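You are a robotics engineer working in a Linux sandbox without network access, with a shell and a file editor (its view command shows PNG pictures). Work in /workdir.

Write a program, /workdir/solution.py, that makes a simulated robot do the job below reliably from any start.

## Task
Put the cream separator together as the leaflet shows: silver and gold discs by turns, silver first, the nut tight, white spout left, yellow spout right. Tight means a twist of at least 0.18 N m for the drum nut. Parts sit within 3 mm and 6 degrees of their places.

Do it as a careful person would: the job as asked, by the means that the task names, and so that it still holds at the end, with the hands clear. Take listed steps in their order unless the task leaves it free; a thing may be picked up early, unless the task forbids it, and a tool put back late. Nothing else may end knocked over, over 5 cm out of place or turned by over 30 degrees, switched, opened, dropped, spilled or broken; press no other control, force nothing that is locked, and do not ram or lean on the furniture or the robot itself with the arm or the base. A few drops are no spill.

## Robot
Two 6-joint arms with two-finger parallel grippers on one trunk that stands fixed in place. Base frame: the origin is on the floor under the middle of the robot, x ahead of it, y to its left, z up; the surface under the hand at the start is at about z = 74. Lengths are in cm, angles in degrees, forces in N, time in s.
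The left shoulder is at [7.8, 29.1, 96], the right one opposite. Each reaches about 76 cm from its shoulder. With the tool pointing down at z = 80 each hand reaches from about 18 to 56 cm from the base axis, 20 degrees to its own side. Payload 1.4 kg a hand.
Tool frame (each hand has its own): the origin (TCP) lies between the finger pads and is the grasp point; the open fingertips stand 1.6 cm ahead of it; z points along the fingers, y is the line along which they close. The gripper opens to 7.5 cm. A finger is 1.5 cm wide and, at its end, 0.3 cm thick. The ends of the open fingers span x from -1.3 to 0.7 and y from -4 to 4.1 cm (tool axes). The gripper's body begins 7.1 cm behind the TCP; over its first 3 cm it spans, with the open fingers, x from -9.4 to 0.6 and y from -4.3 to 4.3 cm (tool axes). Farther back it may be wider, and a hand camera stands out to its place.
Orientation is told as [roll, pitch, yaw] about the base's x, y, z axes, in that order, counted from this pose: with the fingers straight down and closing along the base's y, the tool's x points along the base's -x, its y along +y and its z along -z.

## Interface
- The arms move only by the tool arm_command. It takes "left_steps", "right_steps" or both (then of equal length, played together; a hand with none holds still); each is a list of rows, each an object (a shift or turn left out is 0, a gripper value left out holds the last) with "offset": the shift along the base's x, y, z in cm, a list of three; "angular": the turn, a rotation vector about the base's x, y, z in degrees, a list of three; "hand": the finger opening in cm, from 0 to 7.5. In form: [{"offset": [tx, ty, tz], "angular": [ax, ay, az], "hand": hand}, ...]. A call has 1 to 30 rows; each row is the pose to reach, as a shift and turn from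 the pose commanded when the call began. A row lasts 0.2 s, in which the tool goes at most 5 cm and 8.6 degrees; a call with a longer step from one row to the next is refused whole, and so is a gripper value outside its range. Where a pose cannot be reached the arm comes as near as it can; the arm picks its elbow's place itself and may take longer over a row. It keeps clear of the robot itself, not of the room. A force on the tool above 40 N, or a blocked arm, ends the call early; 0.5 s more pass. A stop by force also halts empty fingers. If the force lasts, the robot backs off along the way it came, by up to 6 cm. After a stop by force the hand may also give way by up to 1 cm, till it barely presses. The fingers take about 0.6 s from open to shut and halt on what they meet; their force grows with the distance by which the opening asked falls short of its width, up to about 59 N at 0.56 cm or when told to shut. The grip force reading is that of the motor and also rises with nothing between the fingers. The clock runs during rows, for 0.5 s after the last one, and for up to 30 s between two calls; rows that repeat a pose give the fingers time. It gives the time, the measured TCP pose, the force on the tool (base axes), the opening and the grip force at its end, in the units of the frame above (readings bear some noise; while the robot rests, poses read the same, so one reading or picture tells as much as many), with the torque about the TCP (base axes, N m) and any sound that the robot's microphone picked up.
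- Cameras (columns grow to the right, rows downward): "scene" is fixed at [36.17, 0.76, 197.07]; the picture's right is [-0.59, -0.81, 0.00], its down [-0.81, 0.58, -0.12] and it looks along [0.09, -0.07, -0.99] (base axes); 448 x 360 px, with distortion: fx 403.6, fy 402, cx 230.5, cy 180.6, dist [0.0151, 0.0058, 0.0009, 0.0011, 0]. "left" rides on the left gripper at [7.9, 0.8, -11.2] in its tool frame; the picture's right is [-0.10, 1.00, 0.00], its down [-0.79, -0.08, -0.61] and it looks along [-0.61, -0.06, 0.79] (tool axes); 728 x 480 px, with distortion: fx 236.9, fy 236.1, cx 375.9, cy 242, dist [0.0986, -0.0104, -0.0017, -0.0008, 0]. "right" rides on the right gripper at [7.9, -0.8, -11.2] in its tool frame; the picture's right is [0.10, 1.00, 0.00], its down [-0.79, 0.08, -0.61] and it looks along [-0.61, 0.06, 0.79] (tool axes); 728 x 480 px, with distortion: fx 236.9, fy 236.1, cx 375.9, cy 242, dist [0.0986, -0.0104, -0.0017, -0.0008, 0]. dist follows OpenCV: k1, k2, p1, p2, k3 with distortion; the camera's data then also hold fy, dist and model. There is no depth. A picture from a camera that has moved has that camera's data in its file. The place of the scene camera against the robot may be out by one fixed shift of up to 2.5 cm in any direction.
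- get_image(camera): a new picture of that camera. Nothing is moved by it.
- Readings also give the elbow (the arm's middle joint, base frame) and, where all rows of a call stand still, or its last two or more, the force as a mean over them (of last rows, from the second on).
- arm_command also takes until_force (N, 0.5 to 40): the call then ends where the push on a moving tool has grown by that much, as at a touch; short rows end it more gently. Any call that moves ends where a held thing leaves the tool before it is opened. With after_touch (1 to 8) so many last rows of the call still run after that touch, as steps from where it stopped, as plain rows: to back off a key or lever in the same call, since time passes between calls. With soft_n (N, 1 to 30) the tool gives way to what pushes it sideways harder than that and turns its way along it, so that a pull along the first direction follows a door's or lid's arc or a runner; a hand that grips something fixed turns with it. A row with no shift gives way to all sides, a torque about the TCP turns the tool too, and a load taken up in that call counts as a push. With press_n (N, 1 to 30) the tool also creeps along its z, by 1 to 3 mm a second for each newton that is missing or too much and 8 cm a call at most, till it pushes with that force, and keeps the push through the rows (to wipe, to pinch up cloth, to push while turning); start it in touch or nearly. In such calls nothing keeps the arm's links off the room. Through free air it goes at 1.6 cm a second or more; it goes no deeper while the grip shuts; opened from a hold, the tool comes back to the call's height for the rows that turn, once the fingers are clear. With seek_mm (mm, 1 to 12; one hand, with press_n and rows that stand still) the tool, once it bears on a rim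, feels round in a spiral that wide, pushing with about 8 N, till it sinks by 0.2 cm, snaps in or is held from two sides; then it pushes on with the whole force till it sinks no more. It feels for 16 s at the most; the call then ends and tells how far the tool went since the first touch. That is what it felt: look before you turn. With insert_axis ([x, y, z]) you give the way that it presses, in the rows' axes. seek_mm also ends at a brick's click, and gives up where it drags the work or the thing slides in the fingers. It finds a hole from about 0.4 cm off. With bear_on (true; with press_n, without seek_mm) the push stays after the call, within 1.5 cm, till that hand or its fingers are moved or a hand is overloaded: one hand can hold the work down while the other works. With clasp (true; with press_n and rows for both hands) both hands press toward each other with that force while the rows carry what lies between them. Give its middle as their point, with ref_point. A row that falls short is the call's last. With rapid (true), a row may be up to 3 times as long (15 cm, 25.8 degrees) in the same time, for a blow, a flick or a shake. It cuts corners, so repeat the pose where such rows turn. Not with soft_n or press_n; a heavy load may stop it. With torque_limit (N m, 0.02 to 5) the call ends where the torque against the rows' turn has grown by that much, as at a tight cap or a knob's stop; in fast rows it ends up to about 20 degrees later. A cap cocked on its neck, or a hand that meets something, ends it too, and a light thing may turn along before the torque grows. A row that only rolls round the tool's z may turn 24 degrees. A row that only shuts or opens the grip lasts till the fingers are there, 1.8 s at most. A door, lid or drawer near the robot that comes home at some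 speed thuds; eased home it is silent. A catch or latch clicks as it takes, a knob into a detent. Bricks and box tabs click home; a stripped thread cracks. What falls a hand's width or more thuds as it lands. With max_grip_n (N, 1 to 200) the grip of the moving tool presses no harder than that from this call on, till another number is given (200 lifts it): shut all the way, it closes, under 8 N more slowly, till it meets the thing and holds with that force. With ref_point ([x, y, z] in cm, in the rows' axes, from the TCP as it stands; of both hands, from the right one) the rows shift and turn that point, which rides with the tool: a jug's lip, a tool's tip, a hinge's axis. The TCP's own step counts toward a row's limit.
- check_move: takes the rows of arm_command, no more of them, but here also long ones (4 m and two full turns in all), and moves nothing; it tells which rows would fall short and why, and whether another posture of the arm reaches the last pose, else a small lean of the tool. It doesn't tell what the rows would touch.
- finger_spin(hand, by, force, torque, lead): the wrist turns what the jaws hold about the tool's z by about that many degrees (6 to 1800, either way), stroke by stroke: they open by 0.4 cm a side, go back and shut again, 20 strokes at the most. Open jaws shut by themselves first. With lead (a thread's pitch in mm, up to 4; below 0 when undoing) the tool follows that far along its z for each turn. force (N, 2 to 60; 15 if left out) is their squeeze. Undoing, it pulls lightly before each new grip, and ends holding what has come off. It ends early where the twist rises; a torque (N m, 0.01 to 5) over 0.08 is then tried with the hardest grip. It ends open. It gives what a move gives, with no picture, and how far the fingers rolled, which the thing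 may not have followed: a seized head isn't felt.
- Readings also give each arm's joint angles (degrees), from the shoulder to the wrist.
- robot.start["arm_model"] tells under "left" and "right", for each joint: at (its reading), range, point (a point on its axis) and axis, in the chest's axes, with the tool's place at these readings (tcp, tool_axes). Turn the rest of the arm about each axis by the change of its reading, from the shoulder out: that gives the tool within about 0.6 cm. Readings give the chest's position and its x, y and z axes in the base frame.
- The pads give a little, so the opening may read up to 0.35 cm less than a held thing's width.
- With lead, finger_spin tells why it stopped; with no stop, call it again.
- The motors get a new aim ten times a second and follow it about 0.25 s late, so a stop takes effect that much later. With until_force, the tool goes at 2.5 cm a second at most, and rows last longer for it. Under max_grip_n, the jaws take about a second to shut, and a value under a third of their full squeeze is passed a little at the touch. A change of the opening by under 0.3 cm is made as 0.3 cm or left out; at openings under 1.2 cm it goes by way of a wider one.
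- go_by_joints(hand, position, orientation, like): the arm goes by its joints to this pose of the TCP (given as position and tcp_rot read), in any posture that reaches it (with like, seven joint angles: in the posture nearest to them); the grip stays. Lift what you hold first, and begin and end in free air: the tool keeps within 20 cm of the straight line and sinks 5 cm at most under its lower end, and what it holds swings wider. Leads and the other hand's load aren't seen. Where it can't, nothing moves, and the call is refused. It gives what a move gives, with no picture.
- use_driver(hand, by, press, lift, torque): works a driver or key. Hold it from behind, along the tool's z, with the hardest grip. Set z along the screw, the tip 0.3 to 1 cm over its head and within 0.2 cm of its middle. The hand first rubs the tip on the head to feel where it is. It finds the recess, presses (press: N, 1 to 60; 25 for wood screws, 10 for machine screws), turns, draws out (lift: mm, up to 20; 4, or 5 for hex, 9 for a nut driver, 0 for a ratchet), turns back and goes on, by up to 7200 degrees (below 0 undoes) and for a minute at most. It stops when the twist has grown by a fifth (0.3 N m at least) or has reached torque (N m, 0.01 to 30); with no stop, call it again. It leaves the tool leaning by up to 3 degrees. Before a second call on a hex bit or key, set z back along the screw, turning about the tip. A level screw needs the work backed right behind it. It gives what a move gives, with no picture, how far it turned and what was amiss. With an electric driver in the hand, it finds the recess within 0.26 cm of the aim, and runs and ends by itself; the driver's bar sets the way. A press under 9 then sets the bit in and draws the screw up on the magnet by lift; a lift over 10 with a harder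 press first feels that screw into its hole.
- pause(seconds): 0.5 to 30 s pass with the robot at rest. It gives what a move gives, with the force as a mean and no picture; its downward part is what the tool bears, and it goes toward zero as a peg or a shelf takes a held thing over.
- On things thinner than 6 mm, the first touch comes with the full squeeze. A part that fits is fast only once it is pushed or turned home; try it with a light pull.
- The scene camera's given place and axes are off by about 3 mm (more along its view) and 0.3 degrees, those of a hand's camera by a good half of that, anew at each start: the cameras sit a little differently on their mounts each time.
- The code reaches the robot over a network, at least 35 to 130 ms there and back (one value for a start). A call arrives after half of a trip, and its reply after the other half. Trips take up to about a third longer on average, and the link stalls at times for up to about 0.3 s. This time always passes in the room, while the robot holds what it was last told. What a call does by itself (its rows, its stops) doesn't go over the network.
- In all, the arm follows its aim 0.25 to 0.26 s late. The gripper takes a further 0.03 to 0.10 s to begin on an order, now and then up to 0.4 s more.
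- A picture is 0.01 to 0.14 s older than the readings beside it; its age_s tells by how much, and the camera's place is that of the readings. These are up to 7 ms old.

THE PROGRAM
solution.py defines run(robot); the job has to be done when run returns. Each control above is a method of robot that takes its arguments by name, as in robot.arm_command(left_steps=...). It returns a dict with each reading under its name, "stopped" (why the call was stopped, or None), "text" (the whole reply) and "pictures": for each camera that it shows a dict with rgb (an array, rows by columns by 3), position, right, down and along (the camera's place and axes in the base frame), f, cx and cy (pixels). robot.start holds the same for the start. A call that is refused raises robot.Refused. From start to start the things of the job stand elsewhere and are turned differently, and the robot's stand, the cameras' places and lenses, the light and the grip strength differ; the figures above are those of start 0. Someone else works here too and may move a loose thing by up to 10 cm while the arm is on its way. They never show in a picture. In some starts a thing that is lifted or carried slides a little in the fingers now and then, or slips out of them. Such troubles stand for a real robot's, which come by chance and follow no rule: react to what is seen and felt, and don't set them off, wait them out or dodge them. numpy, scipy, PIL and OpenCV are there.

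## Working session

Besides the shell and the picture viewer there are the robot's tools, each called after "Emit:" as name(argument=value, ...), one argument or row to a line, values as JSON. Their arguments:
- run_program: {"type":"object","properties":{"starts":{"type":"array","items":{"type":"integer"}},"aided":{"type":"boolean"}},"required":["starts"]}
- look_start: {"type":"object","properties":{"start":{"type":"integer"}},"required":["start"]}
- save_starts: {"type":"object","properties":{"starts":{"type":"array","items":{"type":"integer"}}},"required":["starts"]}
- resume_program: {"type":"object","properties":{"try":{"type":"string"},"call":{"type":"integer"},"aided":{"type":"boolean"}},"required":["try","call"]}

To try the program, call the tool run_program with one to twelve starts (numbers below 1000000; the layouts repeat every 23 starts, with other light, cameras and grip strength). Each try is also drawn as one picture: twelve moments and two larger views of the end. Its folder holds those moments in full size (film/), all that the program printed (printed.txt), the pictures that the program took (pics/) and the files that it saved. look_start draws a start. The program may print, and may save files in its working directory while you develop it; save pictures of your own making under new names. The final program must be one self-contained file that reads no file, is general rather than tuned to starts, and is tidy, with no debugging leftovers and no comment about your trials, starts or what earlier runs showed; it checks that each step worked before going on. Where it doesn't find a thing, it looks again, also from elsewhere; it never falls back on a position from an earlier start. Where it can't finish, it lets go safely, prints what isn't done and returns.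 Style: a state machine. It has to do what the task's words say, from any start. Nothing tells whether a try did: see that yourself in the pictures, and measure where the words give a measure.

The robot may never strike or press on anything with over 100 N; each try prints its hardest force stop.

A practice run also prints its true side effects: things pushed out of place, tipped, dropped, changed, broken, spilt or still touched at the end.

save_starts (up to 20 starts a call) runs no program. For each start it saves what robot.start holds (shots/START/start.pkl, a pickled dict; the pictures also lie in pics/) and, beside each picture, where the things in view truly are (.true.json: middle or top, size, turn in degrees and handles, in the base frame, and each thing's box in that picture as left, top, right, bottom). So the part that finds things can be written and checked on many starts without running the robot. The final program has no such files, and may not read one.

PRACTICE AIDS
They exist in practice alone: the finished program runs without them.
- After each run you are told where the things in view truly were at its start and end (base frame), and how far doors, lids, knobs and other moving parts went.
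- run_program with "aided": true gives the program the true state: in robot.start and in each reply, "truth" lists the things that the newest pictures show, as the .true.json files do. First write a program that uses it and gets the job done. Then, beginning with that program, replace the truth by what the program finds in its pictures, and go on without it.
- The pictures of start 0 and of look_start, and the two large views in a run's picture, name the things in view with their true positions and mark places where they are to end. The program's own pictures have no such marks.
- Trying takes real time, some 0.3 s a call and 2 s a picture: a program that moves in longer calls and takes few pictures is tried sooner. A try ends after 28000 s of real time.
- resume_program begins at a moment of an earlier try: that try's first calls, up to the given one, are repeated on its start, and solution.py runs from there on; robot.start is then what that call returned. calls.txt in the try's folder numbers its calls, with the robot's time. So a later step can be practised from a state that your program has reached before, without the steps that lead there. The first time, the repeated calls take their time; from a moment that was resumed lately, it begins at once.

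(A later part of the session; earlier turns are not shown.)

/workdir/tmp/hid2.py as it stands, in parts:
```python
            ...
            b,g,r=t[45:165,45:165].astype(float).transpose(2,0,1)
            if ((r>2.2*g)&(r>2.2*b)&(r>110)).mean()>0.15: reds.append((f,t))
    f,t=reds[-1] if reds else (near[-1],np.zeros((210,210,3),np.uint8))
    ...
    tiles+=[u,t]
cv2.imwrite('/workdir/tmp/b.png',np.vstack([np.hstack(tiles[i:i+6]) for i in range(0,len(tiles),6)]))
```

View /workdir/tmp/b.png

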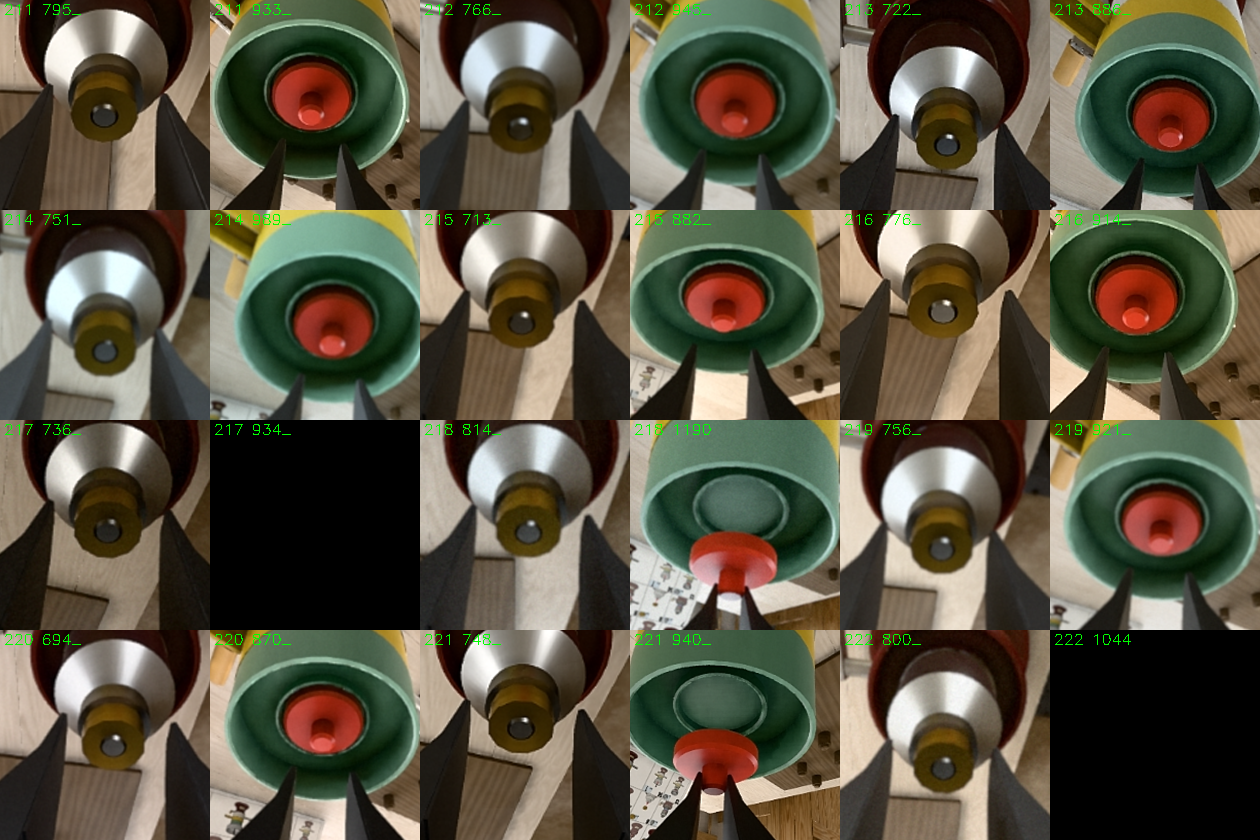

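View /workdir/runs/065_start214/film.png

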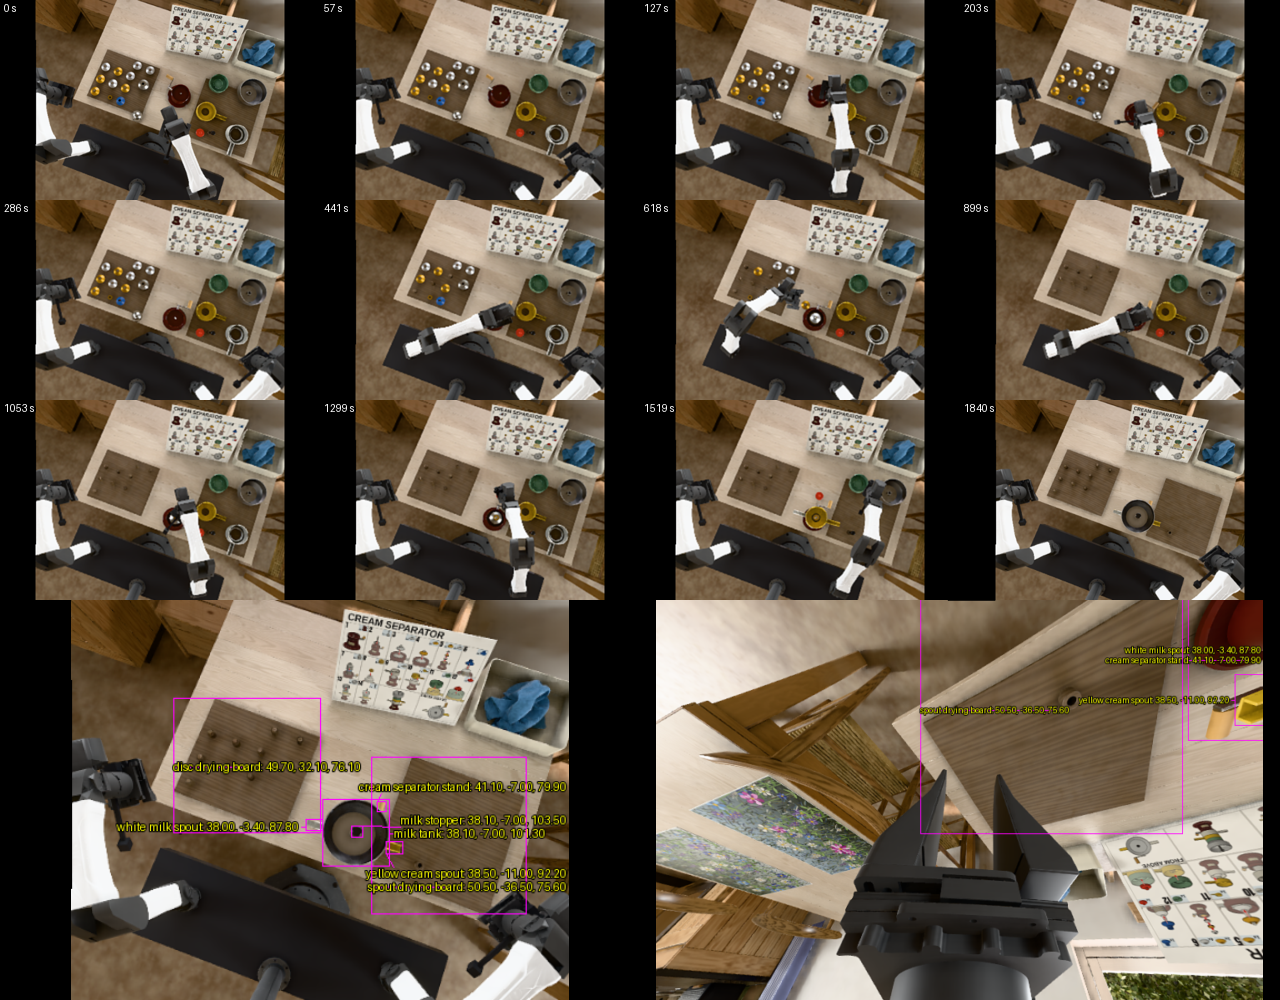

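```bash
cd /workdir && export OMP_NUM_THREADS=1 && sed -e 's/(r>110)).mean()>0.15/(r>45)).mean()>0.10/' -e 's/range(0,len(tiles),6)/range(0,len(tiles),4)/;s/i:i+6/i:i+4/' tmp/hid2.py > tmp/hid3.py && timeout 100 python3 tmp/hid3.py $(tr ' ' '\n' < tmp/args | grep -E '^(217|218|221|222)'); ls runs/065_start218/pics/*.json | xargs -n1 basename | sed 's/.json//;s/left/l/;s/right/r/' | sort -n | awk -F_ '$1>740' | tr '\n' ' '
```

```text
746_r 754_r 761_r 769_r 776_r 784_r 814_r 822_r 831_r 836_r 838_r 843_r 847_r 864_r 866_r 871_r 873_r 878_r 881_r 897_r 899_r 903_r 905_r 910_r 913_r 930_r 932_r 936_r 938_r 943_r 946_r 962_r 964_r 969_r 971_r 976_r 980_r 983_r 992_r 998_r 1002_r 1004_r 1006_r 1010_r 1012_r 1017_r 1021_r 1026_r 1032_r 1034_r 1036_r 1040_r 1042_r 1046_r 1048_r 1053_r 1056_r 1062_r 1066_r 1068_r 1070_r 1073_r 1078_r 1081_r 1087_r 1090_r 1107_r 1109_r 1113_r 1115_r 1120_r 1123_r 1139_r 1141_r 1145_r 1147_r 1152_r 1156_r 1172_r 1174_r 1178_r 1182_r 1187_r 1190_r 1194_r 1199_r 1201_r 1205_r 1209_r 1211_r 1216_r 1219_r 1236_r 1238_r 1242_r 1244_r 1249_r 1253_r 1259_r 1263_r 1265_r 1267_r 1270_r 1274_r 1276_r 1281_r 1285_r 1287_r 1297_r 1299_r 1302_l 1304_l 1307_r 1309_r 
```

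View /workdir/tmp/b.png

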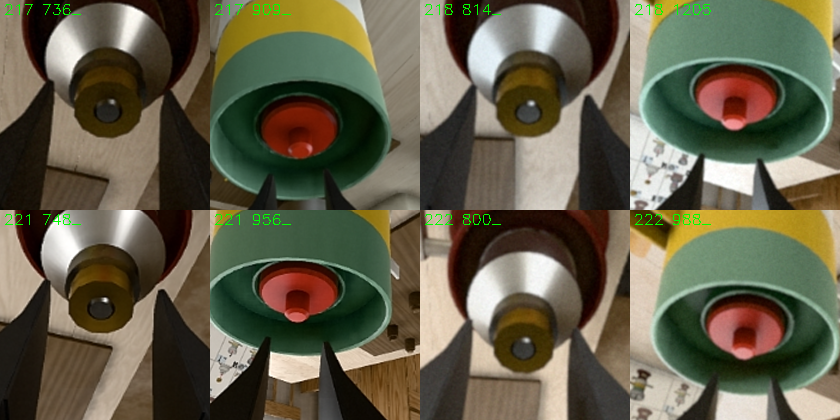

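View /workdir/runs/065_start218/film.png

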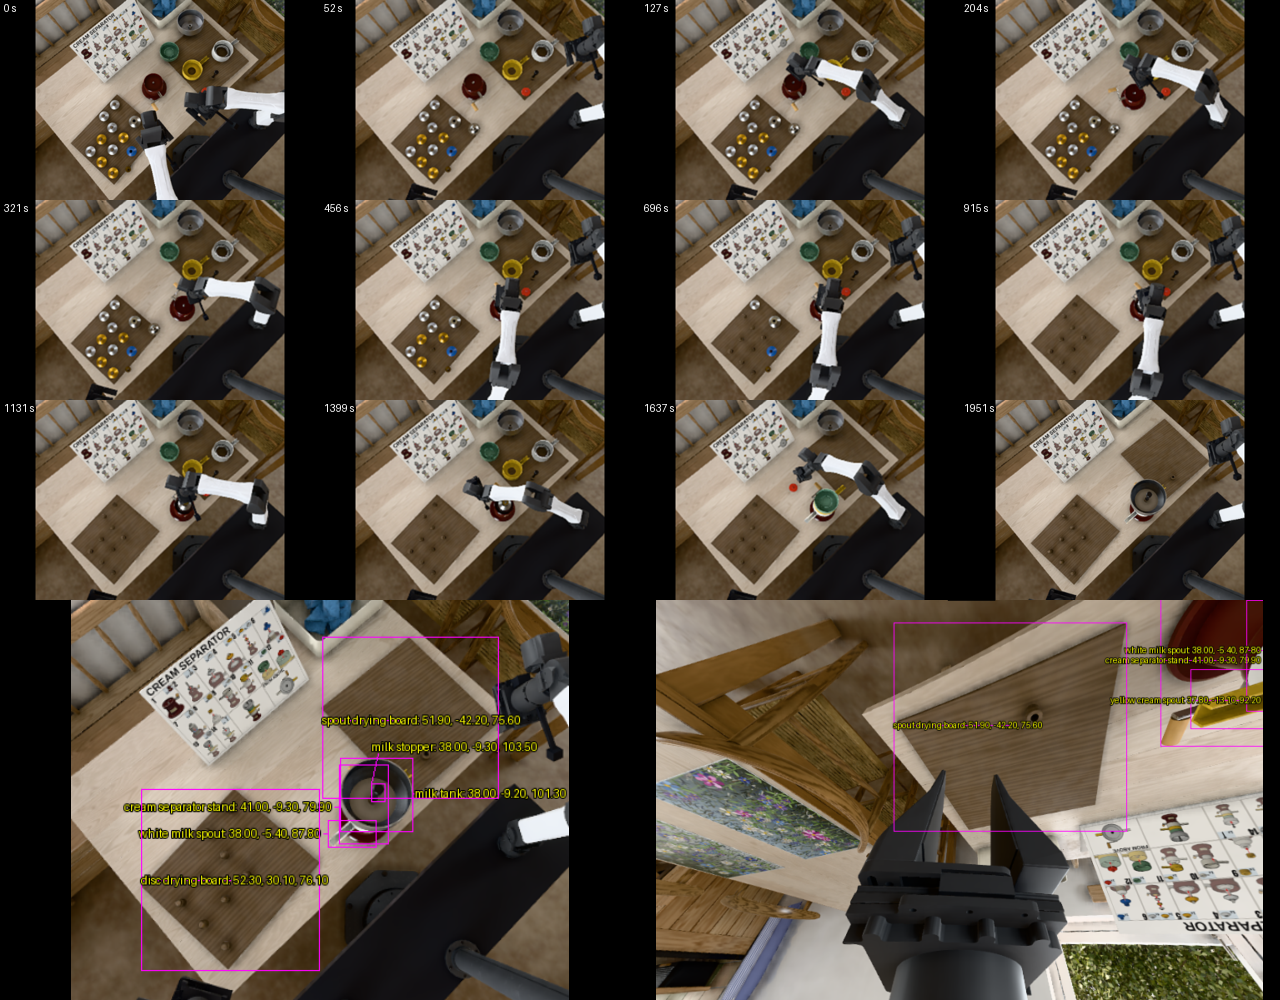

